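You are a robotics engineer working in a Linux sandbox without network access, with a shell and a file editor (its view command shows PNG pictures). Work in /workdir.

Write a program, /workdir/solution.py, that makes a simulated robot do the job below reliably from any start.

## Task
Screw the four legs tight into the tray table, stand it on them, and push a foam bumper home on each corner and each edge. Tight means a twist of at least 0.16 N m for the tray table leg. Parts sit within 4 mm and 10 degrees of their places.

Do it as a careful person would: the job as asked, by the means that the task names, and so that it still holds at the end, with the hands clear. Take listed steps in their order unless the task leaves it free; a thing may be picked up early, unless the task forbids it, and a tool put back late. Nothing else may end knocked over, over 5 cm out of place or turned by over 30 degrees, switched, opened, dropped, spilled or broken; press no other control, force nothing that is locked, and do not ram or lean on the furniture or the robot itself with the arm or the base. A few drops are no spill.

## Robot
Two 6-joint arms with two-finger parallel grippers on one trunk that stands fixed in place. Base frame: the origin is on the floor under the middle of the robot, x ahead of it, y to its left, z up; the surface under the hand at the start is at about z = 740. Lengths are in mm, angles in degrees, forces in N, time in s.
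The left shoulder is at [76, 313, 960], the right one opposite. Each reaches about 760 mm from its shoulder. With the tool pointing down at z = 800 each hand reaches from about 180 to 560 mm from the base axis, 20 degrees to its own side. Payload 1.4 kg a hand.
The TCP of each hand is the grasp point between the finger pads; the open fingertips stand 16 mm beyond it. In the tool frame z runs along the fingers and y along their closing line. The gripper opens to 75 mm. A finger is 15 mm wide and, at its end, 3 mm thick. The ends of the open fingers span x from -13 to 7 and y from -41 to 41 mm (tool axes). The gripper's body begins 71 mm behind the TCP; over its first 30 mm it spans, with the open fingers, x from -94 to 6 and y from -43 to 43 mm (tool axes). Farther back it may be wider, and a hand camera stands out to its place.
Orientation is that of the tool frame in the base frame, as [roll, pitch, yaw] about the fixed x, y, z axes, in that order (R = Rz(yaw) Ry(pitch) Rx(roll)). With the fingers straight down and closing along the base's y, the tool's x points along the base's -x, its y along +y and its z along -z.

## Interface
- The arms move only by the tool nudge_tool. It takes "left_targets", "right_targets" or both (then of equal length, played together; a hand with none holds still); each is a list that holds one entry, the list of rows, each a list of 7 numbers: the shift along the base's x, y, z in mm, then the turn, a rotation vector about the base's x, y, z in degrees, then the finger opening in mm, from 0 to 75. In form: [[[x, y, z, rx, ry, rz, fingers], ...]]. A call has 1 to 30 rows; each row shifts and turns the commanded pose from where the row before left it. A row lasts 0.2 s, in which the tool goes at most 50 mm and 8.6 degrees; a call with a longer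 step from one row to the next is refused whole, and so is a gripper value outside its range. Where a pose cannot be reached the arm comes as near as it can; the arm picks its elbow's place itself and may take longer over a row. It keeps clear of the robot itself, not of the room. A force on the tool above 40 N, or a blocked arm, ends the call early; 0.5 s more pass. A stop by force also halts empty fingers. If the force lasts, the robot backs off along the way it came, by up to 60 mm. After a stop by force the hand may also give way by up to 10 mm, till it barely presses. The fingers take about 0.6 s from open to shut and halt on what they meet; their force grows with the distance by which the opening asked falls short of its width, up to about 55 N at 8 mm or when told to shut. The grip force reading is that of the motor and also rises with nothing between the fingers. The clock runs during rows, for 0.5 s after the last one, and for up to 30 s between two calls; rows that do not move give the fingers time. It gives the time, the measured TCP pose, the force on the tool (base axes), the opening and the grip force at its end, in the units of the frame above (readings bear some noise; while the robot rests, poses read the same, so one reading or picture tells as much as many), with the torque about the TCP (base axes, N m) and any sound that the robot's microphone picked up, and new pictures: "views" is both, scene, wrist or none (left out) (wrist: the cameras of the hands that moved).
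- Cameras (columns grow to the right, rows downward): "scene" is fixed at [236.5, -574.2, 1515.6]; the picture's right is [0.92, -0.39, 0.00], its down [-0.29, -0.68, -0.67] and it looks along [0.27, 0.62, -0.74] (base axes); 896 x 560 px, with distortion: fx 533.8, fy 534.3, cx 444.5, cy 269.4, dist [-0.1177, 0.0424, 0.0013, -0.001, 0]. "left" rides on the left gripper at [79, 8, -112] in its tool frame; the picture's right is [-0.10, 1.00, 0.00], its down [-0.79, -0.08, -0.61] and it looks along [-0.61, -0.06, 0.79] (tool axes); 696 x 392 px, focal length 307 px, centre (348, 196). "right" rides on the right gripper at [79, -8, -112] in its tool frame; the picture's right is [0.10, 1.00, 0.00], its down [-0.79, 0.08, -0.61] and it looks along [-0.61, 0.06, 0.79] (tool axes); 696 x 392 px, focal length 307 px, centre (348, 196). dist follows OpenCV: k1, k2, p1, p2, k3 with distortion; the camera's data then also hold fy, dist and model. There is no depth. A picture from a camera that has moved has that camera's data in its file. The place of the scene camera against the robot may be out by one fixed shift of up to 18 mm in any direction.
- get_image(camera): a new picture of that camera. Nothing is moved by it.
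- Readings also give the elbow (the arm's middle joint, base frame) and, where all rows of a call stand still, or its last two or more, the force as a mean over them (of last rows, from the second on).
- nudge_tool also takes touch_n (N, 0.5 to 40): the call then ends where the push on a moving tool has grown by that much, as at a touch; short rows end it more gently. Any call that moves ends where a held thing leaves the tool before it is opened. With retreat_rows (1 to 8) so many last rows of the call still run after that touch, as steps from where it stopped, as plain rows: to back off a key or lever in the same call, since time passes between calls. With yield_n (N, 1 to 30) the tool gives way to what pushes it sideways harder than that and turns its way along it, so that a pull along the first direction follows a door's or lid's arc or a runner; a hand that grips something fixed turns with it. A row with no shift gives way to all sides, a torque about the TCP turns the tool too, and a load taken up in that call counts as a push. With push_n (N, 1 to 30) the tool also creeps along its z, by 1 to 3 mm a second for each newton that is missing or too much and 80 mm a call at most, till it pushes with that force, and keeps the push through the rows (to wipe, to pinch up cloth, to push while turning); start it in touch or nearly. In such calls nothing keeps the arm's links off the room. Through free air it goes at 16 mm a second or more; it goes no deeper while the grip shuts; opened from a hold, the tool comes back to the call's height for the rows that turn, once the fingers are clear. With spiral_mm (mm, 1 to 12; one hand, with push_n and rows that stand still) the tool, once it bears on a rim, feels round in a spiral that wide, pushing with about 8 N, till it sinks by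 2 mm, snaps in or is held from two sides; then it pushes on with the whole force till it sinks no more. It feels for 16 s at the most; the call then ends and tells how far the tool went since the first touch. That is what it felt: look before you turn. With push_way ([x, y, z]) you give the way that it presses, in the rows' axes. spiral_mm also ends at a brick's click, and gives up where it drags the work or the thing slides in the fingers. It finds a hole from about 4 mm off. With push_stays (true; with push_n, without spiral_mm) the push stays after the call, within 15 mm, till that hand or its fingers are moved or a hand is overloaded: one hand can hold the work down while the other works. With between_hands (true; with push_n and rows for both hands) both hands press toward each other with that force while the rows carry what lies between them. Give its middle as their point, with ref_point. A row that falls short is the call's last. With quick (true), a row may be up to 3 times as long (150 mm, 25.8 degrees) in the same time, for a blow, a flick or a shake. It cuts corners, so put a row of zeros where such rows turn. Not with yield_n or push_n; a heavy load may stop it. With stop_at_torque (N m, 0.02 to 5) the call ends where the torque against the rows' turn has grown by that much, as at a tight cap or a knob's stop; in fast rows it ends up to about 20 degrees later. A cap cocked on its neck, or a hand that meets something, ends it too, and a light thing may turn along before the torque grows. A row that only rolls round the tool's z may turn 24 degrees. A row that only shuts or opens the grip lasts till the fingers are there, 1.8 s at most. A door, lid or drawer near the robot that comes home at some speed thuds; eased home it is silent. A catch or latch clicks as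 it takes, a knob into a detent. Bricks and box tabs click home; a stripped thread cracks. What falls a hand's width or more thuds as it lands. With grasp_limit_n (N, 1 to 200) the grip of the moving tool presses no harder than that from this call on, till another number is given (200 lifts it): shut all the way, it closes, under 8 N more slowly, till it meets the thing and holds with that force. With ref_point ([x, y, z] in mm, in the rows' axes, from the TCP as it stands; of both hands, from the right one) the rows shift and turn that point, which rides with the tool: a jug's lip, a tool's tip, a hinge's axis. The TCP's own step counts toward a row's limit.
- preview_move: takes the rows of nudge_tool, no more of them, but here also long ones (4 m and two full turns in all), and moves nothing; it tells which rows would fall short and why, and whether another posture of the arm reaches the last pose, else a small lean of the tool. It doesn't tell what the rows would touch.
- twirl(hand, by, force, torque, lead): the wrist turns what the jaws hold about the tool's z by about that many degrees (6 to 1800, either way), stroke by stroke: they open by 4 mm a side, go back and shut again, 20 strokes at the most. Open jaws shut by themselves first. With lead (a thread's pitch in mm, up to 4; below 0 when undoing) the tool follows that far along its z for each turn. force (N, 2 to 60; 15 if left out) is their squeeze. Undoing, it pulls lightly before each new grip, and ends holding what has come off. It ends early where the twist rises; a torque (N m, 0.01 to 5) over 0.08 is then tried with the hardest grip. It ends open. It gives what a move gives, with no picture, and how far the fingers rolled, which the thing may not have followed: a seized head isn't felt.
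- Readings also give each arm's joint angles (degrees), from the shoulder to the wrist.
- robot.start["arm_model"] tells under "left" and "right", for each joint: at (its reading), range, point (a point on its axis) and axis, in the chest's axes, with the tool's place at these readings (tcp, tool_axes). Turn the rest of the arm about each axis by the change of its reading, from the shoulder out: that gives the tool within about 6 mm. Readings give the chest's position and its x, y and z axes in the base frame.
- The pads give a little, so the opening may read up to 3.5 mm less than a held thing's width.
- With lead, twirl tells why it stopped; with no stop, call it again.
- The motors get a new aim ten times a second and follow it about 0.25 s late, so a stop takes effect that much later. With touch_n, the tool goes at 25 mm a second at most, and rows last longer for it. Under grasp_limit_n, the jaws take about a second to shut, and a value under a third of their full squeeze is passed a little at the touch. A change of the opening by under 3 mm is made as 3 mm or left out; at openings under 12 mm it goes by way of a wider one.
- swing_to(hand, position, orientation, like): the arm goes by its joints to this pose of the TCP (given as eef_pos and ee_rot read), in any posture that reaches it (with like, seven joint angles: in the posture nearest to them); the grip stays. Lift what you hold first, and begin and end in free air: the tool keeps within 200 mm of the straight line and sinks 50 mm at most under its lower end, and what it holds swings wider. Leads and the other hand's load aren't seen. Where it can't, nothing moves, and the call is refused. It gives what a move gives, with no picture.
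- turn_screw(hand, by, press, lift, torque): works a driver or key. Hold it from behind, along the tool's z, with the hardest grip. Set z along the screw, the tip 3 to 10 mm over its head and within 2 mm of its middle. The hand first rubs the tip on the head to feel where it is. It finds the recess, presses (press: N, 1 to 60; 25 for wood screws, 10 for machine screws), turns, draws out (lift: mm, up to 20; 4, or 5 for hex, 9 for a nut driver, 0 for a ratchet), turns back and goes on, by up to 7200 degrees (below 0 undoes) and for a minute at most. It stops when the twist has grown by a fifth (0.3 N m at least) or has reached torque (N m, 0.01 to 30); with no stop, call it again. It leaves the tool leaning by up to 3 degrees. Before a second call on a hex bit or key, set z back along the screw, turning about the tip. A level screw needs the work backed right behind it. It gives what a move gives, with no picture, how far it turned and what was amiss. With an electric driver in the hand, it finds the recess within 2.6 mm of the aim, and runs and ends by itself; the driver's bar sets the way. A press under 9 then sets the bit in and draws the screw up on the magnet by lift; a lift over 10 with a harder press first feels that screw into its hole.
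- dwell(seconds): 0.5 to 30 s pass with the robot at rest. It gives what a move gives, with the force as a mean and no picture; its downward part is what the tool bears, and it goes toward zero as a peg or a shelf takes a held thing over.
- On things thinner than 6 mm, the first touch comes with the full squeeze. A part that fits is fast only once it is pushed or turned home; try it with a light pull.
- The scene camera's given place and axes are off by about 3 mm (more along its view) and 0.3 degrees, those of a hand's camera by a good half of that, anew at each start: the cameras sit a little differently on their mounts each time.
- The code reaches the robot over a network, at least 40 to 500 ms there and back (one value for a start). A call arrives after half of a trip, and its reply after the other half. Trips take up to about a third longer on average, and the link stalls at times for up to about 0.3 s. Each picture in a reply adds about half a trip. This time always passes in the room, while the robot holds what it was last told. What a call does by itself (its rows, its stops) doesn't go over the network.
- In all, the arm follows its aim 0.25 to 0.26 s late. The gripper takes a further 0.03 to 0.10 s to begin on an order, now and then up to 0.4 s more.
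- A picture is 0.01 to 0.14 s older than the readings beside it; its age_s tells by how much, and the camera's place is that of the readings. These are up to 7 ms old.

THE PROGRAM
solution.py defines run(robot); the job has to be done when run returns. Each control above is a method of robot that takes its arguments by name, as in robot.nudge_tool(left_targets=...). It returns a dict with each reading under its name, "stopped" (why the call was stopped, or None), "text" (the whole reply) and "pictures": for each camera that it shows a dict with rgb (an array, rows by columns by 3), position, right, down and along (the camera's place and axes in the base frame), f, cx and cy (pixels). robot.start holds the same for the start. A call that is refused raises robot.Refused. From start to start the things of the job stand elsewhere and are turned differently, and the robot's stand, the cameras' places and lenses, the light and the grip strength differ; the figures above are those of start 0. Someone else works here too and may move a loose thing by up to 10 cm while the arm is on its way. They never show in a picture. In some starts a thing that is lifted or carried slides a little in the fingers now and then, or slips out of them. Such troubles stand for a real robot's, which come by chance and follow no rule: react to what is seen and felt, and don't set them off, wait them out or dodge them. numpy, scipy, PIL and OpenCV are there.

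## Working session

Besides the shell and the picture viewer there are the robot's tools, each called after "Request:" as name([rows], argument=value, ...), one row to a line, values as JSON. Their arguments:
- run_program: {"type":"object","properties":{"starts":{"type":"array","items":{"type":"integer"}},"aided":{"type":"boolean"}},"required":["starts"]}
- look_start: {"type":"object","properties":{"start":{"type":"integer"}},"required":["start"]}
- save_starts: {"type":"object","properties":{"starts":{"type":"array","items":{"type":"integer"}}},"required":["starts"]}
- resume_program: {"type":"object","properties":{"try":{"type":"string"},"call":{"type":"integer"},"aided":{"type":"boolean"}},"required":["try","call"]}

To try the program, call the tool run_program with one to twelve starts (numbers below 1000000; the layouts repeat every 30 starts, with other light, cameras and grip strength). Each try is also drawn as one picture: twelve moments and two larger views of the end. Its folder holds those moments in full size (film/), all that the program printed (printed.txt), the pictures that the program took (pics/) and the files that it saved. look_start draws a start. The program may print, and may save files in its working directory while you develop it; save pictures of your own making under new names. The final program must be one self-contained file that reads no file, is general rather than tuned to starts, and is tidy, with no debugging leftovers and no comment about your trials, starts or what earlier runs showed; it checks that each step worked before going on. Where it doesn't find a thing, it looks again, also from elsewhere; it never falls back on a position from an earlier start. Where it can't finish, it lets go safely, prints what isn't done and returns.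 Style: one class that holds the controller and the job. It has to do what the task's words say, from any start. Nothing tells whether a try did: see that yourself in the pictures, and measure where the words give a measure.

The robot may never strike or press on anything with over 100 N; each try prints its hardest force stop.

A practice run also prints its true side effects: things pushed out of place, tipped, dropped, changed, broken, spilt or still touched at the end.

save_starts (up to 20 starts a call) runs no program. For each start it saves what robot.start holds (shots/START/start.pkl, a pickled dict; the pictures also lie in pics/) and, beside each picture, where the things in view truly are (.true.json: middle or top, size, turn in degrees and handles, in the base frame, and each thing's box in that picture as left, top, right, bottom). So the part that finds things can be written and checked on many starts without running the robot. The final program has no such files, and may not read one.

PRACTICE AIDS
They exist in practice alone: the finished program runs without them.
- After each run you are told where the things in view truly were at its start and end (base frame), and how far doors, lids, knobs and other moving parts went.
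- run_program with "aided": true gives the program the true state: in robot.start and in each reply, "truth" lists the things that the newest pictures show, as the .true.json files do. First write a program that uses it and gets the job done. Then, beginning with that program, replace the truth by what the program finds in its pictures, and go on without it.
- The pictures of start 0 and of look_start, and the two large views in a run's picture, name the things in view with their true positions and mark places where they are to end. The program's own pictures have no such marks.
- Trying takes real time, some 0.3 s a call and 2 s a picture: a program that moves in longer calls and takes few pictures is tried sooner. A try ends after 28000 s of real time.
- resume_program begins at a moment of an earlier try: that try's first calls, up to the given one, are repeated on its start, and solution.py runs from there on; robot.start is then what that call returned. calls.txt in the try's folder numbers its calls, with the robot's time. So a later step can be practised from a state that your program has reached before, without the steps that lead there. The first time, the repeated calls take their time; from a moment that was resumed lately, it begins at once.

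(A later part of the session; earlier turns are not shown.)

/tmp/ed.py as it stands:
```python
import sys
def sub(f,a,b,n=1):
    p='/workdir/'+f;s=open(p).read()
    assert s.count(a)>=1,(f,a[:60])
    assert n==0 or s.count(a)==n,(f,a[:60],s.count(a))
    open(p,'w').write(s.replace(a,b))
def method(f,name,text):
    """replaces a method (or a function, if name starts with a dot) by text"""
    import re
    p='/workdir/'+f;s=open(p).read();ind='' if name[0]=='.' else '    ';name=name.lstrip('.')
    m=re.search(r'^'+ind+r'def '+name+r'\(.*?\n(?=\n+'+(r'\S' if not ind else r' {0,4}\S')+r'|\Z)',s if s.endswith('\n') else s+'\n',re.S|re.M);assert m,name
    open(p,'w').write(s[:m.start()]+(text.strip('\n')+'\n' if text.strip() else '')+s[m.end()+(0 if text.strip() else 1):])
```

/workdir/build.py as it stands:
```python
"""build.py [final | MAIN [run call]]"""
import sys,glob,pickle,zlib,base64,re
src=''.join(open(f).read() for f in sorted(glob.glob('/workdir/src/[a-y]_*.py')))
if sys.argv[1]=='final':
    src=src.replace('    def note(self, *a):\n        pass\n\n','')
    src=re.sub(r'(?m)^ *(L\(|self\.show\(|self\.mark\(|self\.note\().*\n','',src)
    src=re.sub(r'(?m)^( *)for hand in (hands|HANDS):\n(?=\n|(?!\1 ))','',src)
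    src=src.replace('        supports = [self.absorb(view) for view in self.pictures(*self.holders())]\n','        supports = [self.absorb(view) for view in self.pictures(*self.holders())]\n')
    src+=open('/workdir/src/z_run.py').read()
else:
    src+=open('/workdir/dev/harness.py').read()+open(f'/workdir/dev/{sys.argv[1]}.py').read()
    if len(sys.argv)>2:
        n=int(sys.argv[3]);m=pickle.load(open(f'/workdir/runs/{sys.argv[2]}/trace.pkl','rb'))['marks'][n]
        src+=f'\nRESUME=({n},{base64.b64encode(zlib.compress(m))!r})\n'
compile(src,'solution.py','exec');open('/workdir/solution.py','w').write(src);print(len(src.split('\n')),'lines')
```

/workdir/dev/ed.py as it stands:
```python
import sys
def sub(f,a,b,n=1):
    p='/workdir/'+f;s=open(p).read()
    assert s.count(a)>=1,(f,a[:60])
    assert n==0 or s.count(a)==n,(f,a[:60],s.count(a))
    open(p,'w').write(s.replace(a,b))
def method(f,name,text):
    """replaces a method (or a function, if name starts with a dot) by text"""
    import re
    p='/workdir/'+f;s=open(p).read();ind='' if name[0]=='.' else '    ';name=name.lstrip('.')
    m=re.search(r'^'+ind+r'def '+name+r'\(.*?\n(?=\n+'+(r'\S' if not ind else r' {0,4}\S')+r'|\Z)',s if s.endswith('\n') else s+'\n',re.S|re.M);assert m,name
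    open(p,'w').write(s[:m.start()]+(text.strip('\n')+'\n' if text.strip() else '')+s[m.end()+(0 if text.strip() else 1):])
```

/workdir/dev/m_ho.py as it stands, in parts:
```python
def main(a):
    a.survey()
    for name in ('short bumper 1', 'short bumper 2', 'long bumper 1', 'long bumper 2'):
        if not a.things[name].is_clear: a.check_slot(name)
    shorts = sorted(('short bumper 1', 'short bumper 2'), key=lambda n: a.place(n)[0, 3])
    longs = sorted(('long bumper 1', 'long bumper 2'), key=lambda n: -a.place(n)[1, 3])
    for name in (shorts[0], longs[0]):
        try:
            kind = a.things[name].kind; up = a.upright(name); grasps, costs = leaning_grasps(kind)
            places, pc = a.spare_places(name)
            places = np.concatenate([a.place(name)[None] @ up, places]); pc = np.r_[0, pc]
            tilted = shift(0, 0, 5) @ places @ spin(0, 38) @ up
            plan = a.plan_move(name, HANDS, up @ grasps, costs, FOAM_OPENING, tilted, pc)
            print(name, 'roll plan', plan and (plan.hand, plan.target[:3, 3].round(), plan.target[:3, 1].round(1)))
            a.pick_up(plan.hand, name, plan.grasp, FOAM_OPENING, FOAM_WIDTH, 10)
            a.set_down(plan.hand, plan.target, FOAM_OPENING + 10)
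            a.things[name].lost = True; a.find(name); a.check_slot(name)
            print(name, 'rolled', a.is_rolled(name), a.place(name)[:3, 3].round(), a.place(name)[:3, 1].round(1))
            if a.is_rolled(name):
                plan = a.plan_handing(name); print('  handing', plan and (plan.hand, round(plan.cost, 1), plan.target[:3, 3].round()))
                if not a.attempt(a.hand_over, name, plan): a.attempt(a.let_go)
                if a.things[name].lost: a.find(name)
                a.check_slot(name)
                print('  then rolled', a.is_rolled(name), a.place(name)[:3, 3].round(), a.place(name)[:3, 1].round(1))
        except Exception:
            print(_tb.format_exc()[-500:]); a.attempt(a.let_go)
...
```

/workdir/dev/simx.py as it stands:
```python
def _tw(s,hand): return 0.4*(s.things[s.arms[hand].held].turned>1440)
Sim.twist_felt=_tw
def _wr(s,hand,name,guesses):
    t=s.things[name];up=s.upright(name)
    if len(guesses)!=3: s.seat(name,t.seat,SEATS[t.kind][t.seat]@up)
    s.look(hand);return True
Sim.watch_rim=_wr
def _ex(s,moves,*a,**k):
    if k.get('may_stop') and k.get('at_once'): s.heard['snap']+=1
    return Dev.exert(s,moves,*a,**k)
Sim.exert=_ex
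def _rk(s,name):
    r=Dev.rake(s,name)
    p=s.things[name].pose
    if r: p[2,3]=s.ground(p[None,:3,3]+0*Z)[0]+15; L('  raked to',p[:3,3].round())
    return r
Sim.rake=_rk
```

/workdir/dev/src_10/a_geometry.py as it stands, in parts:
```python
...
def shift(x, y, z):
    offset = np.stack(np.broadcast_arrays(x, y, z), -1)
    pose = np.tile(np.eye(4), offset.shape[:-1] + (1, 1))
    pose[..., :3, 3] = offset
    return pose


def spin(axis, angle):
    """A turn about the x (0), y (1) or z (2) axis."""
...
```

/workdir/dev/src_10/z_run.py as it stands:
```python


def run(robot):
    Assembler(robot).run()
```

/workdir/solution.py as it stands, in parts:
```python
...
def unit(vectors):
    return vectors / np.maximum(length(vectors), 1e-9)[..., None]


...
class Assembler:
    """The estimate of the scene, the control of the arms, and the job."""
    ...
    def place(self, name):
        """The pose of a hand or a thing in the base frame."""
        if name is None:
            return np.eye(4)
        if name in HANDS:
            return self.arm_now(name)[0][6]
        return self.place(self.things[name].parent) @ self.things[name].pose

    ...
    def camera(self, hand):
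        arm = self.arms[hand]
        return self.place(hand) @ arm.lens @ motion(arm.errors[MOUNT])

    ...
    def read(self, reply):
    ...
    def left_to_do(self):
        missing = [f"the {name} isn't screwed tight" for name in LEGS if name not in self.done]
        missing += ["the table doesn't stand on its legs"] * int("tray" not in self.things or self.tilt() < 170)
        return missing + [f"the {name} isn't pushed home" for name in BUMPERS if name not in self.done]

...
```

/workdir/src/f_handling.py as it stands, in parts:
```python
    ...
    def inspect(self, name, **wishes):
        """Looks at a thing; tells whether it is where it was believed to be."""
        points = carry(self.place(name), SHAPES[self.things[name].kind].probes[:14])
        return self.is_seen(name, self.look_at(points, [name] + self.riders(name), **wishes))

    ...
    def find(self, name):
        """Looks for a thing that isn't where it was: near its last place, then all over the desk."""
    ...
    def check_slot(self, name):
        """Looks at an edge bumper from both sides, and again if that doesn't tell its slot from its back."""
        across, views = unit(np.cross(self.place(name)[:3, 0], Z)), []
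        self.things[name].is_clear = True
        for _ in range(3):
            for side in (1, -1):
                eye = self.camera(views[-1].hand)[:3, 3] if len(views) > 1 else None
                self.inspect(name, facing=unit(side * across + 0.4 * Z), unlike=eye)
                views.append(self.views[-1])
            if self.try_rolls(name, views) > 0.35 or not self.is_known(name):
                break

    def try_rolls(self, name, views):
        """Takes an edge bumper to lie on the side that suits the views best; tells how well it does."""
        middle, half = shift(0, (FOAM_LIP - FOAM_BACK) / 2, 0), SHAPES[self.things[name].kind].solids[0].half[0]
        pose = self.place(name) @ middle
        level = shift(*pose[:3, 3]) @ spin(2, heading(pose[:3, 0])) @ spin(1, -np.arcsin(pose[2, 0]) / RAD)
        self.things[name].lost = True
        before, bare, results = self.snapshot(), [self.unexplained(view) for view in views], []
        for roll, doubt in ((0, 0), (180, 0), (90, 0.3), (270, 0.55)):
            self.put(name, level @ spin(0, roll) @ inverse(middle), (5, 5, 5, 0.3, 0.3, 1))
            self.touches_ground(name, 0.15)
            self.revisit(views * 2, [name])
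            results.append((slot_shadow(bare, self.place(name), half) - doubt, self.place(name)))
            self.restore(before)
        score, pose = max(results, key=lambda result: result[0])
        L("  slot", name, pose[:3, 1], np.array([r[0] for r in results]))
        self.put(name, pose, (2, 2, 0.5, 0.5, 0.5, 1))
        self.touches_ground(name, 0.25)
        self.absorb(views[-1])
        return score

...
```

```bash
cd /workdir; export OMP_NUM_THREADS=1 OPENBLAS_NUM_THREADS=1; cat > /tmp/e.py <<'E'
exec(open('/workdir/dev/ed.py').read())
sub('src/f_handling.py','''        across, views = unit(np.cross(self.place(name)[:3, 0], Z)), []
''','''        across, views, eyes = unit(np.cross(self.place(name)[:3, 0], Z)), [], {}
''')
sub('src/f_handling.py','''                eye = self.camera(views[-1].hand)[:3, 3] if len(views) > 1 else None
                self.inspect(name, facing=unit(side * across + 0.4 * Z), unlike=eye)
                views.append(self.views[-1])
''','''                self.inspect(name, facing=unit(side * across + 0.4 * Z), unlike=eyes.get(side))
                views.append(self.views[-1])
                eyes[side] = self.camera(views[-1].hand)[:3, 3]
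''')
sub('src/f_handling.py','(90, 0.3), (270, 0.55)','(90, 0.35), (270, 0.55)')
E
python3 /tmp/e.py; python3 build.py final; (dev/simall.sh 3 12 > /tmp/simall.txt 2>&1 &) ; cat > dev/lint.py <<'E'
import ast,builtins,symtable,re,collections
src=open('/workdir/solution.py').read();tree=ast.parse(src)
top=symtable.symtable(src,'s','exec');G={s.get_name() for s in top.get_symbols() if s.is_assigned() or s.is_imported() or s.is_namespace()}
def walk(t,path):
    for s in t.get_symbols():
        n=s.get_name()
        if s.is_global() and s.is_referenced() and n not in G and not hasattr(builtins,n): print('UNDEFINED',path,n)
    for c in t.get_children(): walk(c,path+'.'+c.get_name())
walk(top,'')
for f in ast.walk(tree):
    if isinstance(f,ast.FunctionDef):
        st={n.id for n in ast.walk(f) if isinstance(n,ast.Name) and isinstance(n.ctx,ast.Store)}|{a.arg for a in f.args.args}
        ld={n.id for n in ast.walk(f) if isinstance(n,ast.Name) and isinstance(n.ctx,ast.Load)}
        if st-ld-{'_','self'}: print('unused local',f.name,st-ld-{'_','self'})
words=collections.Counter(re.findall(r'\w+',src))
print('unused defs',[n for n in G|{f.name for f in ast.walk(tree) if isinstance(f,ast.FunctionDef)} if words[n]<2])
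cls=[c for c in tree.body if isinstance(c,ast.ClassDef)];print('classes',[c.name for c in cls])
meth={f.name for c in cls for f in c.body if isinstance(f,ast.FunctionDef)};attrs=[a for a in ast.walk(tree) if isinstance(a,ast.Attribute) and isinstance(a.value,ast.Name) and a.value.id=='self']
stored={a.attr for a in attrs if isinstance(a.ctx,ast.Store)};print('unknown attrs',{a.attr for a in attrs}-meth-stored,'never read',stored-{a.attr for a in attrs if isinstance(a.ctx,ast.Load)})
print('long',[i+1 for i,l in enumerate(src.split('\n')) if len(l)>120],'open(' in src,'truth' in src, [l for l in src.split('\n') if 'print(' in l])
E
python3 dev/lint.py; sed -n 1,22p solution.py; grep -n "#" solution.py | grep -v "# ---" | cut -c1-150 | head -30
```

```text
3115 lines
unused local search {'score'}
unused local screw_in {'step'}
unused defs ['__init__']
classes ['Assembler']
unknown attrs set() never read set()
long [] False False ['            print(f"{action.__name__}: {mishap}")', '        print("Not done: " + "; ".join(self.left_to_do()) if self.left_to_do() else "The table is assembled.")']
"""Assembles a tray table: four legs, a turn onto its feet, eight foam bumpers.

Lengths are in mm, angles in degrees, forces in N.  Poses are 4 x 4 matrices, and most helpers
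take whole stacks of them.  One Kalman filter holds the errors of both arms and the poses of all
things; the hand cameras feed it with the outlines that they see.
"""
from collections import Counter
from types import SimpleNamespace

import cv2
import numpy as np
from scipy import ndimage
from scipy.spatial import ConvexHull
from scipy.spatial.transform import Rotation

RAD = np.pi / 180
X, Y, Z = np.eye(3)

# ---------------------------------------------------------------------------------------- poses


def shift(x, y, z):
119:# An arm's errors: joint zeros, sag under weight, backlash, slow drift, its base, its camera.
364:# The places of the bumpers in the tray's frame, the way each goes on, and the half turn that leaves it the same.
372:# What the right camera sees of its own gripper, shut and open; the left one sees the mirror image.
383:# For the colour that is expected (rows) and the colour that is seen (columns): whether an outline
384:# can be told between them, and how much it speaks for a thing being there.
630:# Spheres as (x, z, radius) in a finger's plane, and as (x, y, z, radius) in the frames of the links.
732:    # Each step: along, out, up, tilt, share of the yaw; then the forces along, inward and down.
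1073:            # A side of the slab that lies in shade doesn't look like wood, which then ends at the nearer edge.
```

```bash
cd /workdir; grep -n "score" src/d_estimate.py | cut -c1-170; grep -n "step" src/g_legs.py | cut -c1-150; sed -n '/def screw_in/,/    def [a-z_]*(self, name)/p' solution.py | head -50; sleep 45; cat /tmp/simall.txt
```

```text
405:        for pose, score in sorted(candidates, key=lambda candidate: -candidate[1])[:7]:
413:            self.note(name, score, evidence, supports)
154:        """Turns a leg down its stud, the last of it in small steps, till it bears well over the twist asked."""
169:        for step in range(90):
196:    def next_leg_step(self):
293:            steps = np.concatenate([motions[goal, :1], motions[goal], motions[goal, -1:]])
295:                ways = {hand: steps @ grasps[:, None] for hand, (_, grasps) in zip(HANDS, pair)}
299:                                            dict.fromkeys(HANDS, np.abs(lean) / 25), steps)
    def screw_in(self, hand, name):
        """Turns a leg down its stud, the last of it in small steps, till it bears well over the twist asked."""
        leg = self.things[name]

        def turning(first, last, height=-1.5):
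            return self.over_stud(hand, leg.seat, 2 * LEG_HALF - TOP_GRIP + 2 + height,
                                  np.linspace(first, last, int(abs(last - first) / 8) + 2)[1:])

        rolls = np.arange(110, -111, -5.0)
        rolls = rolls[slack(self.joints_for(hand, self.over_stud(hand, leg.seat, 110, rolls))) > 2]
        if len(rolls) < 18:
            raise RuntimeError(f"the {name} is out of reach")
        self.park(OTHER[hand])
        roll = wrapped(heading(-self.place(hand)[:3, 0]) - heading(self.stud(leg.seat) - BASE[hand]))
        self.clasp(hand, name, 29, 28)
        twist = 0
        for step in range(90):
            if roll - rolls[-1] < 12:
                self.glide(hand, turning(roll, rolls[0], 1), 2.2, 1, fingers=(LEG_OPENING, 0))
                roll = rolls[0]
                if abs(self.arms[hand].width - 28) > 4:
                    self.things[name].lost = leg.turned < 300
                    raise RuntimeError(f"the {hand} hand lost the {name}")
            turn = min(max(THREAD - 35 - leg.turned, 5 if twist > 0.12 else 11), roll - rolls[-1])
            leg = self.things[name]
            leg.turned, roll = leg.turned + turn, roll - turn
            self.exert({hand: (turning(roll + turn, roll), np.zeros(3))}, 2 if turn > 12 else 0.7)
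            twist = self.twist_felt(hand)
            if twist > 0.33 and turn < 12:
                self.seat(name, leg.seat, shift(*STUDS[leg.seat] + (LEG_HALF + 0.3) * Z))
                self.done.add(name)
                break
            if twist > 0.2 and turn >= 12:
                leg.turned = max(leg.turned, THREAD)
        self.release(hand, LEG_OPENING)
        self.loosen("tray", (3, 3, 0, 0, 0, 1.5))

    def reachable_studs(self, motion=np.eye(4)):
        """For each stud its nearer hand, and how far beyond that hand's reach it lies."""
        studs = carry(motion @ self.place("tray"), STUDS)
        distances = np.array([length((studs - BASE[hand])[..., :2]) for hand in HANDS])
        return distances.argmin(0), np.maximum(distances.min(0) - 462, 0)

    def next_leg_step(self):
        """Does whatever brings the legs nearer to being tight on their studs."""
        nearer, beyond = self.reachable_studs()
        for name in LEGS:
            index = self.things[name].seat
            if index is not None and name not in self.done:
                hand = HANDS[nearer[index]]
```

```bash
cd /workdir; export OMP_NUM_THREADS=1 OPENBLAS_NUM_THREADS=1; sed -i 's/        for step in range(90):/        for _ in range(90):/' src/g_legs.py; sed -i 's/for pose, score in sorted(candidates, key=lambda candidate: -candidate\[1\])\[:7\]:/for pose, _ in sorted(candidates, key=lambda candidate: -candidate[1])[:7]:/; s/self.note(name, score, evidence, supports)/self.note(name, 0, evidence, supports)/' src/d_estimate.py; sleep 20; cat /tmp/simall.txt; tail -2 /tmp/sim/3.txt /tmp/sim/12.txt | cut -c1-150
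```

```text
== 3 calls 501 pics 117 t 1252 cpu 60 | rake 0 drag 1 picks 21 | The table is assembled. 
== 12 calls 509 pics 123 t 1291 cpu 55 | rake 2 drag 1 picks 21 | The table is assembled. 
tail: option used in invalid context -- 2
```

```bash
cd /workdir; cp -r src dev/src_11; python3 - <<'E'
exec(open('/workdir/dev/ed.py').read())
sub('dev/m_ho.py',"a.things[name].lost = True; a.find(name); a.check_slot(name)","a.things[name].pose = shift(0, 0, -5) @ a.place(name) @ up @ spin(0, -38) @ up; a.check_slot(name)\n            if a.things[name].lost: a.find(name); a.check_slot(name)")
sub('dev/m_ho.py',"for name in (shorts[0], longs[0]):","for name in (longs[0], shorts[0]):")
E
python3 build.py m_ho
```

```text
3296 lines
```

Request:
run_program(starts=[125,126,144], aided=true)

```text
start 125: the program crashed; ended at 239 s after 71 calls; force stops 0; side effects: none; picture: runs/072_start125/film.png
truly, at the start (base frame, mm): tray table top middle [360.0, 60.0, 760.0], turned -90.0 degrees; tray table leg middle [406.0, 440.0, 761.0], turned 136.0 degrees; tray table leg middle [580.0, 20.0, 756.0], turned 155.0 degrees; tray table leg middle [405.0, 385.0, 811.0], turned 12.0 degrees; tray table leg middle [482.0, 381.0, 762.0], turned -148.0 degrees; corner bumper middle [321.0, 294.0, 762.0], turned 45.0 degrees; corner bumper middle [321.0, 394.0, 762.0], turned 45.0 degrees; corner bumper middle [231.0, 294.0, 762.0], turned 45.0 degrees; corner bumper middle [231.0, 394.0, 762.0], turned 45.0 degrees; long edge bumper middle [360.0, -161.0, 762.0], turned 0.0 degrees; short edge bumper middle [280.0, -286.0, 762.0], turned 0.0 degrees; long edge bumper middle [360.0, -223.0, 762.0], turned 0.0 degrees; short edge bumper middle [440.0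, -286.0, 762.0], turned 0.0 degrees; work board middle [360.0, 60.0, 743.0], turned -90.0 degrees
truly, at the end (base frame, mm): tray table top middle [360.0, 60.0, 760.0], turned -90.0 degrees; tray table leg middle [406.0, 440.0, 761.0], turned 136.0 degrees; tray table leg middle [580.0, 20.0, 756.0], turned 155.0 degrees; tray table leg middle [405.0, 385.0, 811.0], turned 12.0 degrees; tray table leg middle [482.0, 381.0, 762.0], turned -148.0 degrees; corner bumper middle [321.0, 294.0, 762.0], turned 45.0 degrees; corner bumper middle [321.0, 394.0, 762.0], turned 45.0 degrees; corner bumper middle [231.0, 294.0, 762.0], turned 45.0 degrees; corner bumper middle [231.0, 394.0, 762.0], turned 45.0 degrees; long edge bumper middle [332.0, 1.0, 774.0], turned -59.0 degrees; short edge bumper middle [280.0, -286.0, 762.0], turned 0.0 degrees; long edge bumper middle [360.0, -223.0, 762.0], turned 0.0 degrees; short edge bumper middle [440.0, -286.0, 762.0], turned 0.0 degrees; work board middle [360.0, 60.0, 743.0], turned -90.0 degrees; tray table leaflet middle [710.0, 86.0, 873.0], turned -96.0 degrees
long bumper 1 roll plan ('right', array([ 352., -168.,  767.]), array([0. , 0.8, 0.6]))
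long bumper 1 rolled True [ 349. -170.  759.] [0. 0. 1.]
  handing ('right', np.float64(4.5), array([322.,   3., 774.]))
  then rolled False [329.   1. 777.] [-0.9 -0.5  0. ]
short bumper 1 roll plan None
Traceback (most recent call last):
  File "solution.py", line 3279, in main
    a.pick_up(plan.hand, name, plan.grasp, FOAM_OPENING, FOAM_WIDTH, 10)
              ^^^^^^^^^
AttributeError: 'NoneType' object has no attribute 'hand'

calls 71 time 238.4 cpu 53 wall 261
Traceback (most recent call last):
  File "solution.py", line 3295, in run
    raise RuntimeError("test build: only the hand-over is tried, not the job")
RuntimeError: test build: only the hand-over is tried, not the job

start 126: the program crashed; ended at 378 s after 108 calls; force stops 0; side effects: none; picture: runs/072_start126/film.png
truly, at the start (base frame, mm): tray table top middle [360.0, 110.0, 760.0], turned -90.0 degrees; tray table leg middle [547.0, 486.0, 760.0], turned -76.0 degrees; tray table leg middle [396.0, 598.0, 756.0], turned -93.0 degrees; tray table leg middle [555.0, 151.0, 759.0], turned -17.0 degrees; tray table leg middle [519.0, 272.0, 762.0], turned -5.0 degrees; corner bumper middle [321.0, 344.0, 762.0], turned 45.0 degrees; corner bumper middle [321.0, 444.0, 762.0], turned 45.0 degrees; corner bumper middle [231.0, 344.0, 762.0], turned 45.0 degrees; corner bumper middle [231.0, 444.0, 762.0], turned 45.0 degrees; long edge bumper middle [360.0, -111.0, 762.0], turned 0.0 degrees; short edge bumper middle [280.0, -236.0, 762.0], turned 0.0 degrees; long edge bumper middle [360.0, -173.0, 762.0], turned 0.0 degrees; short edge bumper middle [440.0, -236.0, 762.0], turned 0.0 degrees; work board middle [360.0, 110.0, 743.0], turned -90.0 degrees; tray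 table leaflet middle [684.0, 120.0, 873.0], turned -90.0 degrees
truly, at the end (base frame, mm): tray table top middle [360.0, 110.0, 760.0], turned -90.0 degrees; tray table leg middle [547.0, 486.0, 760.0], turned -76.0 degrees; tray table leg middle [396.0, 598.0, 756.0], turned -93.0 degrees; tray table leg middle [555.0, 151.0, 759.0], turned -17.0 degrees; tray table leg middle [519.0, 272.0, 762.0], turned -5.0 degrees; corner bumper middle [321.0, 344.0, 762.0], turned 45.0 degrees; corner bumper middle [321.0, 444.0, 762.0], turned 45.0 degrees; corner bumper middle [231.0, 344.0, 762.0], turned 45.0 degrees; corner bumper middle [231.0, 444.0, 762.0], turned 45.0 degrees; long edge bumper middle [339.0, 55.0, 774.0], turned -60.0 degrees; short edge bumper middle [278.0, -250.0, 761.0], turned 0.0 degrees; long edge bumper middle [360.0, -173.0, 762.0], turned 0.0 degrees; short edge bumper middle [440.0, -236.0, 762.0], turned 0.0 degrees; work board middle [360.0, 110.0, 743.0], turned -90.0 degrees
long bumper 1 roll plan ('right', array([ 363., -118.,  768.]), array([0. , 0.8, 0.6]))
long bumper 1 rolled True [ 361. -122.  757.] [-0.  0.  1.]
  handing ('right', np.float64(4.5), array([340.,  57., 777.]))
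  then rolled False [344.  54. 776.] [-0.9 -0.5  0. ]
short bumper 1 roll plan ('right', array([ 283., -242.,  768.]), array([-0. ,  0.8,  0.6]))
short bumper 1 rolled False [ 281. -244.  765.] [-0. -1.  0.]
calls 108 time 377.4 cpu 70 wall 368
Traceback (most recent call last):
  File "solution.py", line 3295, in run
    raise RuntimeError("test build: only the hand-over is tried, not the job")
RuntimeError: test build: only the hand-over is tried, not the job

start 144: the program crashed; ended at 186 s after 50 calls; force stops 0; side effects: none; picture: runs/072_start144/film.png
truly, at the start (base frame, mm): tray table top middle [460.0, 10.0, 760.0], turned -90.0 degrees; tray table leg middle [609.0, -80.0, 761.0], turned 169.0 degrees; tray table leg middle [663.0, 329.0, 759.0], turned 66.0 degrees; tray table leg middle [627.0, 216.0, 761.0], turned 154.0 degrees; tray table leg middle [626.0, 382.0, 761.0], turned -120.0 degrees; corner bumper middle [421.0, 244.0, 762.0], turned 45.0 degrees; corner bumper middle [421.0, 344.0, 762.0], turned 45.0 degrees; corner bumper middle [331.0, 244.0, 762.0], turned 45.0 degrees; corner bumper middle [331.0, 344.0, 762.0], turned 45.0 degrees; long edge bumper middle [460.0, -211.0, 762.0], turned 0.0 degrees; short edge bumper middle [380.0, -336.0, 762.0], turned 0.0 degrees; long edge bumper middle [460.0, -273.0, 762.0], turned 0.0 degrees; short edge bumper middle [540.0, -336.0, 762.0], turned 0.0 degrees; work board middle [460.0, 10.0, 743.0], turned -90.0 degrees
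truly, at the end (base frame, mm): tray table top middle [460.0, 10.0, 760.0], turned -90.0 degrees; tray table leg middle [609.0, -80.0, 761.0], turned 169.0 degrees; tray table leg middle [663.0, 329.0, 759.0], turned 66.0 degrees; tray table leg middle [627.0, 216.0, 761.0], turned 154.0 degrees; tray table leg middle [626.0, 382.0, 761.0], turned -119.0 degrees; corner bumper middle [421.0, 244.0, 762.0], turned 45.0 degrees; corner bumper middle [421.0, 344.0, 762.0], turned 45.0 degrees; corner bumper middle [331.0, 244.0, 762.0], turned 45.0 degrees; corner bumper middle [331.0, 344.0, 762.0], turned 45.0 degrees; long edge bumper middle [459.0, -228.0, 761.0], turned -1.0 degrees; short edge bumper middle [380.0, -336.0, 762.0], turned 0.0 degrees; long edge bumper middle [460.0, -298.0, 761.0], turned 0.0 degrees; short edge bumper middle [540.0, -336.0, 762.0], turned 0.0 degrees; work board middle [460.0, 10.0, 743.0], turned -90.0 degrees
long bumper 2 roll plan ('right', array([ 458., -214.,  768.]), array([0. , 0.8, 0.6]))
long bumper 2 rolled True [ 455. -230.  760.] [ 0. -0.  1.]
  handing None
           ~~~~~~~~~^^^^^^^^^^^^^^^^^^^^^^^^^
  File "solution.py", line 3225, in attempt
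    return super().attempt(logged)
           ~~~~~~~~~~~~~~~^^^^^^^^
  File "solution.py", line 3105, in attempt
    action(*arguments)
    ~~~~~~^^^^^^^^^^^^
  File "solution.py", line 3221, in logged
    try: action(*args)
         ~~~~~~^^^^^^^
  File "solution.py", line 2738, in hand_over
    taker = OTHER[plan.hand]
                  ^^^^^^^^^
AttributeError: 'NoneType' object has no attribute 'hand'

short bumper 1 roll plan ('right', array([ 377., -338.,  768.]), array([0. , 0.8, 0.6]))
^^^^^^^^^^^^^^^^^^^^^^^^^^^^^^^^^^^^^^^^^^^
  File "solution.py", line 3234, in method
    try: return getattr(Assembler, name)(s, *a, **k)
                ~~~~~~~~~~~~~~~~~~~~~~~~^^^^^^^^^^^^
  File "solution.py", line 1912, in pick_up
    self.reach(hand, name, grasp, opening)
    ~~~~~~~~~~^^^^^^^^^^^^^^^^^^^^^^^^^^^^
  File "solution.py", line 1893, in reach
    raise RuntimeError(f"the {name} or the tray is not where it was")
RuntimeError: the short bumper 1 or the tray is not where it was

calls 50 time 185.4 cpu 48 wall 200
Traceback (most recent call last):
  File "solution.py", line 3295, in run
    raise RuntimeError("test build: only the hand-over is tried, not the job")
RuntimeError: test build: only the hand-over is tried, not the job
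```

```bash
cd /workdir; export OMP_NUM_THREADS=1 OPENBLAS_NUM_THREADS=1; python3 build.py final; python3 dev/lint.py; wc -l solution.py; tail -30 solution.py; grep -n "open(\|truth\|pickle\|imwrite" solution.py | head
```

```text
3115 lines
unused defs ['__init__']
classes ['Assembler']
unknown attrs set() never read set()
long [] False False ['            print(f"{action.__name__}: {mishap}")', '        print("Not done: " + "; ".join(self.left_to_do()) if self.left_to_do() else "The table is assembled.")']
3114 solution.py
            return True
        except (RuntimeError, self.robot.Refused) as mishap:
            print(f"{action.__name__}: {mishap}")
            return False

    def run(self):
        """Works step by step till all is done, or till too many steps have brought nothing."""
        patience = PATIENCE if self.attempt(self.survey) else 0
        while patience > 0 and self.left_to_do():
            before = len(self.left_to_do())
            patience -= 1
            if not self.attempt(self.next_step):
                patience -= 2
                self.attempt(self.let_go) or self.attempt(self.let_go)
                self.is_shaken = True
            self.heed_pops()
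            if len(self.left_to_do()) < min(before, self.least_left):
                patience, self.least_left = PATIENCE, len(self.left_to_do())
        if "tray" in self.things:
            self.attempt(self.let_go)
            self.attempt(self.withdraw)
        print("Not done: " + "; ".join(self.left_to_do()) if self.left_to_do() else "The table is assembled.")

    def withdraw(self):
        for hand in HANDS:
            self.park(hand)


def run(robot):
    Assembler(robot).run()
```

Request:
look_start(start=0)

```text
time: 0.0
left_eef_pos: [242.6, 483.7, 1001.4]
left_ee_rot: [179.6, 0.3, -179.2]
left_ft_force: [-0.4, 0.1, 0.0]
left_ft_torque: [0.02, 0.0, -0.02]
left_grip_width: 75.0
left_finger_force: 0.0
left_joint angles: [-39.0, 4.0, 0.0, 95.5, 80.0, 90.1, -38.2]
left_elbow: [90.1, 323.9, 1223.1]
right_eef_pos: [266.4, -54.4, 961.2]
right_ee_rot: [-179.9, 0.3, -179.1]
right_ft_force: [0.5, -0.1, 0.4]
right_ft_torque: [0.0, -0.01, -0.02]
right_grip_width: 75.0
right_finger_force: 0.0
right_joint angles: [44.6, 17.3, 0.0, 88.9, 73.7, 90.2, 43.7]
right_elbow: [129.8, -231.1, 1212.0]
chest position: [-0.0, -0.1, 959.8]
chest axes: [[1.0, 0.0, 0.0], [0.0, 1.0, 0.0], [0.0, 0.0, 1.0]]
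pictures: runs/073_start0/pics/000_scene.png, runs/073_start0/pics/000_right.png, runs/073_start0/pics/000_left.png
```

```bash
cd /workdir; for d in runs/069_* runs/068_* runs/067_* runs/066_*; do f=$(ls -tr $d/pics 2>/dev/null | head -1); l=$(ls -t $d/pics 2>/dev/null| head -1); echo $d birth $(stat -c %w $d | cut -c12-19) first $(stat -c %y $d/pics/$f | cut -c12-19) last $(stat -c %y $d/pics/$l | cut -c12-19) calls $(wc -l < $d/calls.txt) pics $(ls $d/pics | wc -l); done 2>/dev/null; ls -la --time-style=full-iso dev | tail -40 | cut -c30-
```

```text
runs/069_start122 birth 07:54:24 first 00:00:00 last 00:00:00 calls 699 pics 346
runs/069_start125 birth 07:54:04 first 00:00:00 last 00:00:00 calls 665 pics 342
runs/069_start126 birth 07:54:43 first 00:00:00 last 00:00:00 calls 771 pics 430
runs/069_start128 birth 07:54:46 first 00:00:00 last 00:00:00 calls 704 pics 354
runs/069_start131 birth 07:54:46 first 00:00:00 last 00:00:00 calls 616 pics 302
runs/069_start134 birth 07:54:25 first 00:00:00 last 00:00:00 calls 749 pics 376
runs/069_start135 birth 07:54:22 first 00:00:00 last 00:00:00 calls 406 pics 228
runs/069_start138 birth 07:54:01 first 00:00:00 last 00:00:00 calls 810 pics 444
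runs/069_start140 birth 07:54:04 first 00:00:00 last 00:00:00 calls 624 pics 312
runs/069_start141 birth 07:54:46 first 00:00:00 last 00:00:00 calls 629 pics 316
runs/069_start143 birth 07:54:25 first 00:00:00 last 00:00:00 calls 678 pics 336
runs/069_start144 birth 07:54:03 first 00:00:00 last 00:00:00 calls 661 pics 328
runs/068_start87 birth 07:52:42 first 00:00:00 last 00:00:00 calls pics 6
runs/067_start77 birth 05:20:25 first 00:00:00 last 00:00:00 calls 325 pics 140
runs/067_start85 birth 05:20:25 first 00:00:00 last 00:00:00 calls 381 pics 168
runs/067_start87 birth 05:20:24 first 00:00:00 last 00:00:00 calls 394 pics 172
runs/067_start88 birth 05:20:24 first 00:00:00 last 00:00:00 calls 325 pics 146
runs/066_start42 birth 04:01:19 first 00:00:00 last 00:00:00 calls 145 pics 122
runs/066_start43 birth 04:01:19 first 00:00:00 last 00:00:00 calls 727 pics 410
runs/066_start46 birth 04:01:39 first 00:00:00 last 00:00:00 calls 633 pics 284
runs/066_start47 birth 04:01:19 first 00:00:00 last 00:00:00 calls 637 pics 322
runs/066_start49 birth 04:01:50 first 00:00:00 last 00:00:00 calls 158 pics 130
runs/066_start52 birth 04:01:36 first 00:00:00 last 00:00:00 calls 802 pics 448
runs/066_start54 birth 04:01:58 first 00:00:00 last 00:00:00 calls 674 pics 348
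runs/066_start55 birth 04:01:57 first 00:00:00 last 00:00:00 calls 581 pics 242
runs/066_start56 birth 04:01:57 first 00:00:00 last 00:00:00 calls 338 pics 158
runs/066_start57 birth 04:01:39 first 00:00:00 last 00:00:00 calls 666 pics 344
runs/066_start58 birth 04:01:19 first 00:00:00 last 00:00:00 calls 658 pics 336
runs/066_start59 birth 04:01:39 first 00:00:00 last 00:00:00 calls 645 pics 340
  1475 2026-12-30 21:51:20.395117396 +0000 slotdata.py
  1348 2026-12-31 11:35:46.761104818 +0000 sloteval.py
   755 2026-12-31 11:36:52.480394781 +0000 sloteval2.py
  1470 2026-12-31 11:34:37.995702577 +0000 slotprep.py
647042 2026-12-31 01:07:31.575547623 +0000 slots.pkl
  4096 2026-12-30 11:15:09.594842690 +0000 src_0
  4096 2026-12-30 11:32:42.947342786 +0000 src_1
  4096 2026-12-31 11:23:45.642123210 +0000 src_10
  4096 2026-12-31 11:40:09.460989340 +0000 src_11
  4096 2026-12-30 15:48:31.152303091 +0000 src_2
  4096 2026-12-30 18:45:37.945853635 +0000 src_3
  4096 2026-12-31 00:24:24.623488421 +0000 src_4
  4096 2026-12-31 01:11:57.475788417 +0000 src_5
  4096 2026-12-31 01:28:30.395982695 +0000 src_6
  4096 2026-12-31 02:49:07.038845168 +0000 src_7
  4096 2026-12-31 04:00:50.976874003 +0000 src_8
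  4096 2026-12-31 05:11:19.941659268 +0000 src_9
  4096 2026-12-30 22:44:48.679234656 +0000 sv
  1021 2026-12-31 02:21:49.092426187 +0000 sw.py
  1254 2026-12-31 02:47:29.359766838 +0000 t1.py
   416 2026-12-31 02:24:45.883535180 +0000 t2.py
   667 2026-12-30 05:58:38.087020732 +0000 t3.py
  2029 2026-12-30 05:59:42.107745187 +0000 t4.py
  1227 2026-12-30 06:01:17.424262595 +0000 t5.py
  1658 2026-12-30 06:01:47.337035077 +0000 t6.py
  1505 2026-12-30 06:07:50.785048361 +0000 t7.py
  1068 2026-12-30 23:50:59.299320147 +0000 tb.py
   761 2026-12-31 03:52:37.408228722 +0000 tp.py
   811 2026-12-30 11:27:45.477749911 +0000 tr.py
   682 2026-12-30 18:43:58.514301792 +0000 tr2.py
   743 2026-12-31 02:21:19.879799849 +0000 tx.py
   333 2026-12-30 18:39:53.478697559 +0000 v.sh
  8206 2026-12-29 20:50:14.354455038 +0000 v0.py
   450 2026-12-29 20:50:28.001134664 +0000 v1.py
   449 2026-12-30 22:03:39.394847955 +0000 w.sh
  4096 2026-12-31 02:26:57.547721816 +0000 wb
   430 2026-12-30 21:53:38.859122457 +0000 x.py
   253 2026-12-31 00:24:24.655453074 +0000 x.sh
   401 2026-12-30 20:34:30.802948919 +0000 x2.py
   525 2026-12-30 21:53:41.011122536 +0000 x3.py
```

```bash
cd /workdir; for b in $(ls -d runs/0[3-7]*_* | sed 's/_.*//' | sort -u); do n=$(ls -d ${b}_* | wc -l); s=$(stat -c %W ${b}_* | sort -n | head -1); e=$(find ${b}_* -maxdepth 1 -type f -exec stat -c %Z {} + | sort -n | tail -1); c=$(cat ${b}_*/calls.txt 2>/dev/null | wc -l); echo $b n=$n calls=$c min=$(( (e-s)/60 )); done 2>/dev/null | awk '{split($3,a,"="); if (a[2]>250) print}'; for d in runs/069_*; do echo $d $(stat -c %z $d/calls.txt | cut -c12-19); done
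```

```text
runs/030 n=1 calls=258 min=0
runs/031 n=1 calls=257 min=0
runs/032 n=1 calls=285 min=2
runs/033 n=1 calls=291 min=2
runs/034 n=1 calls=252 min=0
runs/035 n=1 calls=269 min=2
runs/036 n=1 calls=275 min=2
runs/037 n=1 calls=267 min=1
runs/038 n=1 calls=288 min=3
runs/039 n=1 calls=281 min=1
runs/040 n=1 calls=337 min=6
runs/041 n=1 calls=490 min=18
runs/042 n=1 calls=412 min=6
runs/043 n=1 calls=416 min=4
runs/044 n=1 calls=417 min=3
runs/045 n=1 calls=452 min=6
runs/046 n=1 calls=443 min=5
runs/047 n=1 calls=459 min=5
runs/048 n=1 calls=438 min=4
runs/049 n=1 calls=417 min=2
runs/050 n=1 calls=439 min=4
runs/053 n=12 calls=6203 min=49
runs/054 n=12 calls=5909 min=54
runs/056 n=12 calls=7171 min=57
runs/057 n=1 calls=516 min=28
runs/058 n=1 calls=685 min=41
runs/059 n=1 calls=538 min=3
runs/060 n=1 calls=507 min=1
runs/061 n=1 calls=527 min=2
runs/062 n=1 calls=528 min=2
runs/063 n=12 calls=7247 min=49
runs/064 n=12 calls=7219 min=52
runs/066 n=12 calls=6664 min=51
runs/067 n=4 calls=1425 min=21
runs/069 n=12 calls=8012 min=54
runs/071 n=4 calls=313 min=5
runs/069_start122 08:40:41
runs/069_start125 08:39:42
runs/069_start126 08:48:26
runs/069_start128 08:39:50
runs/069_start131 08:37:24
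runs/069_start134 08:45:23
runs/069_start135 08:18:29
runs/069_start138 08:48:38
runs/069_start140 08:35:43
runs/069_start141 08:38:34
runs/069_start143 08:37:33
runs/069_start144 08:42:22
```

```bash
cd /workdir; cp solution.py dev/final_solution.py; cat dev/simall.sh; echo ----; cat build.py; echo ----; sed -n 1,25p dev/sim.py 2>/dev/null | cut -c1-160; echo ...; grep -n "solution\|exec(\|import" dev/sim*.py | cut -c1-170 | head -20
```

```text
#!/bin/bash
# simall.sh states... : mock of the whole job, short report
cd /workdir; mkdir -p /tmp/sim
printf '%s\n' "$@" | xargs -P 2 -I{} sh -c 'OMP_NUM_THREADS=1 OPENBLAS_NUM_THREADS=1 timeout 280 python3 dev/sim.py ${M:-m_all} {} -v > /tmp/sim/{}.txt 2>&1'
for s in "$@"; do f=/tmp/sim/$s.txt
echo "$(tail -1 $f | cut -c1-80) | rake $(grep -c 'MARK rake' $f) drag $(grep -c 'MARK drag' $f) picks $(grep -c 'MARK pick_up' $f) | $(grep -E '^(Not done|The table)' $f | cut -c1-70) $(grep MISHAP $f | cut -c8-70 | sort | uniq -c | tr '\n' ' ')"
done
----
"""build.py [final | MAIN [run call]]"""
import sys,glob,pickle,zlib,base64,re
src=''.join(open(f).read() for f in sorted(glob.glob('/workdir/src/[a-y]_*.py')))
if sys.argv[1]=='final':
    src=src.replace('    def note(self, *a):\n        pass\n\n','')
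    src=re.sub(r'(?m)^ *(L\(|self\.show\(|self\.mark\(|self\.note\().*\n','',src)
    src=re.sub(r'(?m)^( *)for hand in (hands|HANDS):\n(?=\n|(?!\1 ))','',src)
    src=src.replace('        supports = [self.absorb(view) for view in self.pictures(*self.holders())]\n','        supports = [self.absorb(view) for view in self.pictures(*self.holders())]\n')
    src+=open('/workdir/src/z_run.py').read()
else:
    src+=open('/workdir/dev/harness.py').read()+open(f'/workdir/dev/{sys.argv[1]}.py').read()
    if len(sys.argv)>2:
        n=int(sys.argv[3]);m=pickle.load(open(f'/workdir/runs/{sys.argv[2]}/trace.pkl','rb'))['marks'][n]
        src+=f'\nRESUME=({n},{base64.b64encode(zlib.compress(m))!r})\n'
compile(src,'solution.py','exec');open('/workdir/solution.py','w').write(src);print(len(src.split('\n')),'lines')
----
"""sim.py MAIN state...   (state: start number of /tmp/sv, or run:call) kinematic dry run without pictures"""
exec(open('/workdir/dev/lib.py').read())
VERB='-v' in sys.argv
import collections
class Fake:
    class Refused(Exception): pass
    def __init__(s,a): s.a=a
    def __getattr__(s,name):
        def call(**k):
            _REC.n+=1;_REC.t+=.6;d=collections.defaultdict(lambda:[0,0,0]);d['stopped']=None;d['text']=''
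            if _REC.n>3000: raise SystemExit('too many calls')
            for h in HANDS:
                arm=s.a.arms[h];d[h+'_joint angles']=to_readings(h,arm.aim);d[h+'_grip_width']=max(arm.opening,s.a.fake_width.get(h,0) if arm.opening<1 else 0)
                for r in k.get(h+'_targets',[[]])[0]: assert max(length(np.array(r[:3]))/50,length(np.array(r[3:6]))/8.6)<=(3 if k.get('quick') else 1),r
            _REC.t+=.2*max(len(k.get(h+'_targets',[[]])[0]) for h in HANDS)
            return d
        return call
class Sim(Dev):
    def look(s,hand):
        s.pics+=1;_REC.n+=1;_REC.t+=1.1
        return {n:SimpleNamespace(pixels=300,share=1,worst=1) for n in s.things}
    def pictures(s,*hands):
        s.pics+=len(hands);_REC.n+=1;_REC.t+=1.1;return list(hands)
    def absorb(s,view): return {n:SimpleNamespace(pixels=300,share=1,worst=1) for n in s.things}
    def survey(s): pass
...
dev/sim.py:2:exec(open('/workdir/dev/lib.py').read())
dev/sim.py:4:import collections
dev/sim.py:38:if os.path.exists('/workdir/dev/simx.py'): exec(open('/workdir/dev/simx.py').read())
dev/sim.py:40:    exec(open(f'/workdir/dev/{sys.argv[1]}.py').read())
```

```bash
cd /workdir; python3 - <<'E'
import ast,glob
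names={}
for f in sorted(glob.glob('src/[a-y]_*.py')):
    t=open(f).read()
    try: tree=ast.parse(t)
    except IndentationError: tree=ast.parse('class X:\n'+t)
    for n in ast.walk(tree):
        if isinstance(n,ast.Expr) and isinstance(n.value,ast.Call):
            s=ast.unparse(n.value.func)
            if s.split('.')[-1] in('log','note','debug','dbg','trace','keep','save'):
                for c in ast.walk(n.value):
                    if isinstance(c,ast.Call) and c is not n.value:
                        k=ast.unparse(c.func); names[k]=names.get(k,0)+1
print(names)
E
grep -n "#" solution.py | head -20
```

```text
{}
19:# ---------------------------------------------------------------------------------------- poses
101:# ----------------------------------------------------------------------------------------- arms
119:# An arm's errors: joint zeros, sag under weight, backlash, slow drift, its base, its camera.
204:# --------------------------------------------------------------------------------------- things
364:# The places of the bumpers in the tray's frame, the way each goes on, and the half turn that leaves it the same.
370:# ------------------------------------------------------------------------------------- pictures
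372:# What the right camera sees of its own gripper, shut and open; the left one sees the mirror image.
383:# For the colour that is expected (rows) and the colour that is seen (columns): whether an outline
384:# can be told between them, and how much it speaks for a thing being there.
628:# ------------------------------------------------------------------------------------ clearance
630:# Spheres as (x, z, radius) in a finger's plane, and as (x, y, z, radius) in the frames of the links.
732:    # Each step: along, out, up, tilt, share of the yaw; then the forces along, inward and down.
854:    # ------------------------------------------------------------------------------- the estimate
1019:    # ------------------------------------------------------------------------------------ seeing
1073:            # A side of the slab that lies in shade doesn't look like wood, which then ends at the nearer edge.
1296:    # ------------------------------------------------------------------------------------ moving
1499:    # ---------------------------------------------------------------------------------- planning
1675:    # ----------------------------------------------------------------------------------- finding
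1835:    # ---------------------------------------------------------------------------------- handling
1979:    # -------------------------------------------------------------------------------------- legs
```

```bash
cd /workdir; python3 - <<'E'
import re,glob,ast
src=''.join(open(f).read() for f in sorted(glob.glob('src/[a-y]_*.py')))
calls={}
for m in re.finditer(r'(?m)^ *((L\(|self\.show\(|self\.mark\(|self\.note\().*)\n',src):
    t=ast.parse(m.group(1)).body
    if len(t)>1: print('MULTI',m.group(1)[:150])
    for c in ast.walk(t[0]):
        if isinstance(c,ast.Call): k=ast.unparse(c.func).split('.')[-1]; calls[k]=calls.get(k,0)+1
        if isinstance(c,ast.NamedExpr): print('WALRUS',m.group(1))
print(calls)
E
grep -n "^    def \|^class " dev/harness.py | cut -c1-100; cat dev/m_all.py | head -20; head -8 dev/lib.py | cut -c1-200
cp dev/final_solution.py solution.py
cat >> solution.py <<'E'


class _Cut(Exception):
    pass


class _Short:
    def __init__(self, robot):
        import time
        self._robot, self._n, self._time, self._t0 = robot, 0, time, time.time()

    def __getattr__(self, name):
        item = getattr(self._robot, name)
        if name in ("start", "Refused"):
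            return item

        def call(*a, **k):
            self._n += 1
            if self._n > 95 or self._time.time() - self._t0 > 400:
                raise _Cut(f"smoke test cut on purpose after {self._n - 1} calls")
            return item(*a, **k)
        return call


def run(robot):
    job = Assembler(_Short(robot))
    try:
        job.run()
    finally:
        print("left to do:", job.left_to_do())
E
python3 -c "compile(open('/workdir/solution.py').read(),'s','exec')"
```

```text
{'note': 1, 'L': 10, 'sorted': 1, 'round': 4, 'array': 1, 'show': 4, 'truth_near': 2, 'errs': 1, 'lowest': 1, 'place': 3, 'arccos': 1, 'difference': 3, 'true_lying': 2, 'lying': 2, 'eye': 2, 'mark': 1, 'int': 1, 'ravel': 1}
9:class _Rec:
10:    def __init__(s, robot, n=0):
12:    def __getattr__(s, name):
40:class Dev(Assembler):
41:    def __init__(s, robot):
43:    def errs(s, names=None):
53:    def watch_rim(s, *a):
57:    def absorb(s, view):
63:    def search(s, name, views, *a, **k):
66:    def note(s, name, score, ev, sup):
68:    def settle(s, hand, *a, **k):
70:    def grip(s, hand, opening, **k):
72:    def plan_move(s, name, *a, **k):
75:    def twist_felt(s, hand):
77:    def bore(s, name, index):
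79:    def truth_near(s, p, word='leg'):
82:    def true_lying(s, name, index):
88:    def attempt(s, action, *args):
95:    def mark(s, tag):
97:    def show(s, tag, hand):
101:    def method(s, *a, **k):
112:    def stop(*a): raise SystemExit('watchdog')
def main(a):
    if RESUME: a.survey = lambda: None
    a.run()
import sys,pickle,json,time,glob,os
os.chdir('/tmp')
src=''.join(open(f).read() for f in sorted(glob.glob('/workdir/'+os.environ.get('SRC','src')+'/[a-y]_*.py')))+open('/workdir/dev/harness.py').read()
exec(src)
os.chdir('/workdir')
def L(*a): 
    if VERB: print(*a)
VERB=False
```

```bash
cd /workdir; mkdir -p dev/src_final; cp dev/final_solution.py dev/src_final/a_final.py; (SRC=dev/src_final timeout 240 dev/simall.sh 3 12 > /tmp/mock_final.txt 2>&1 &)
```

```text
(no output)
```

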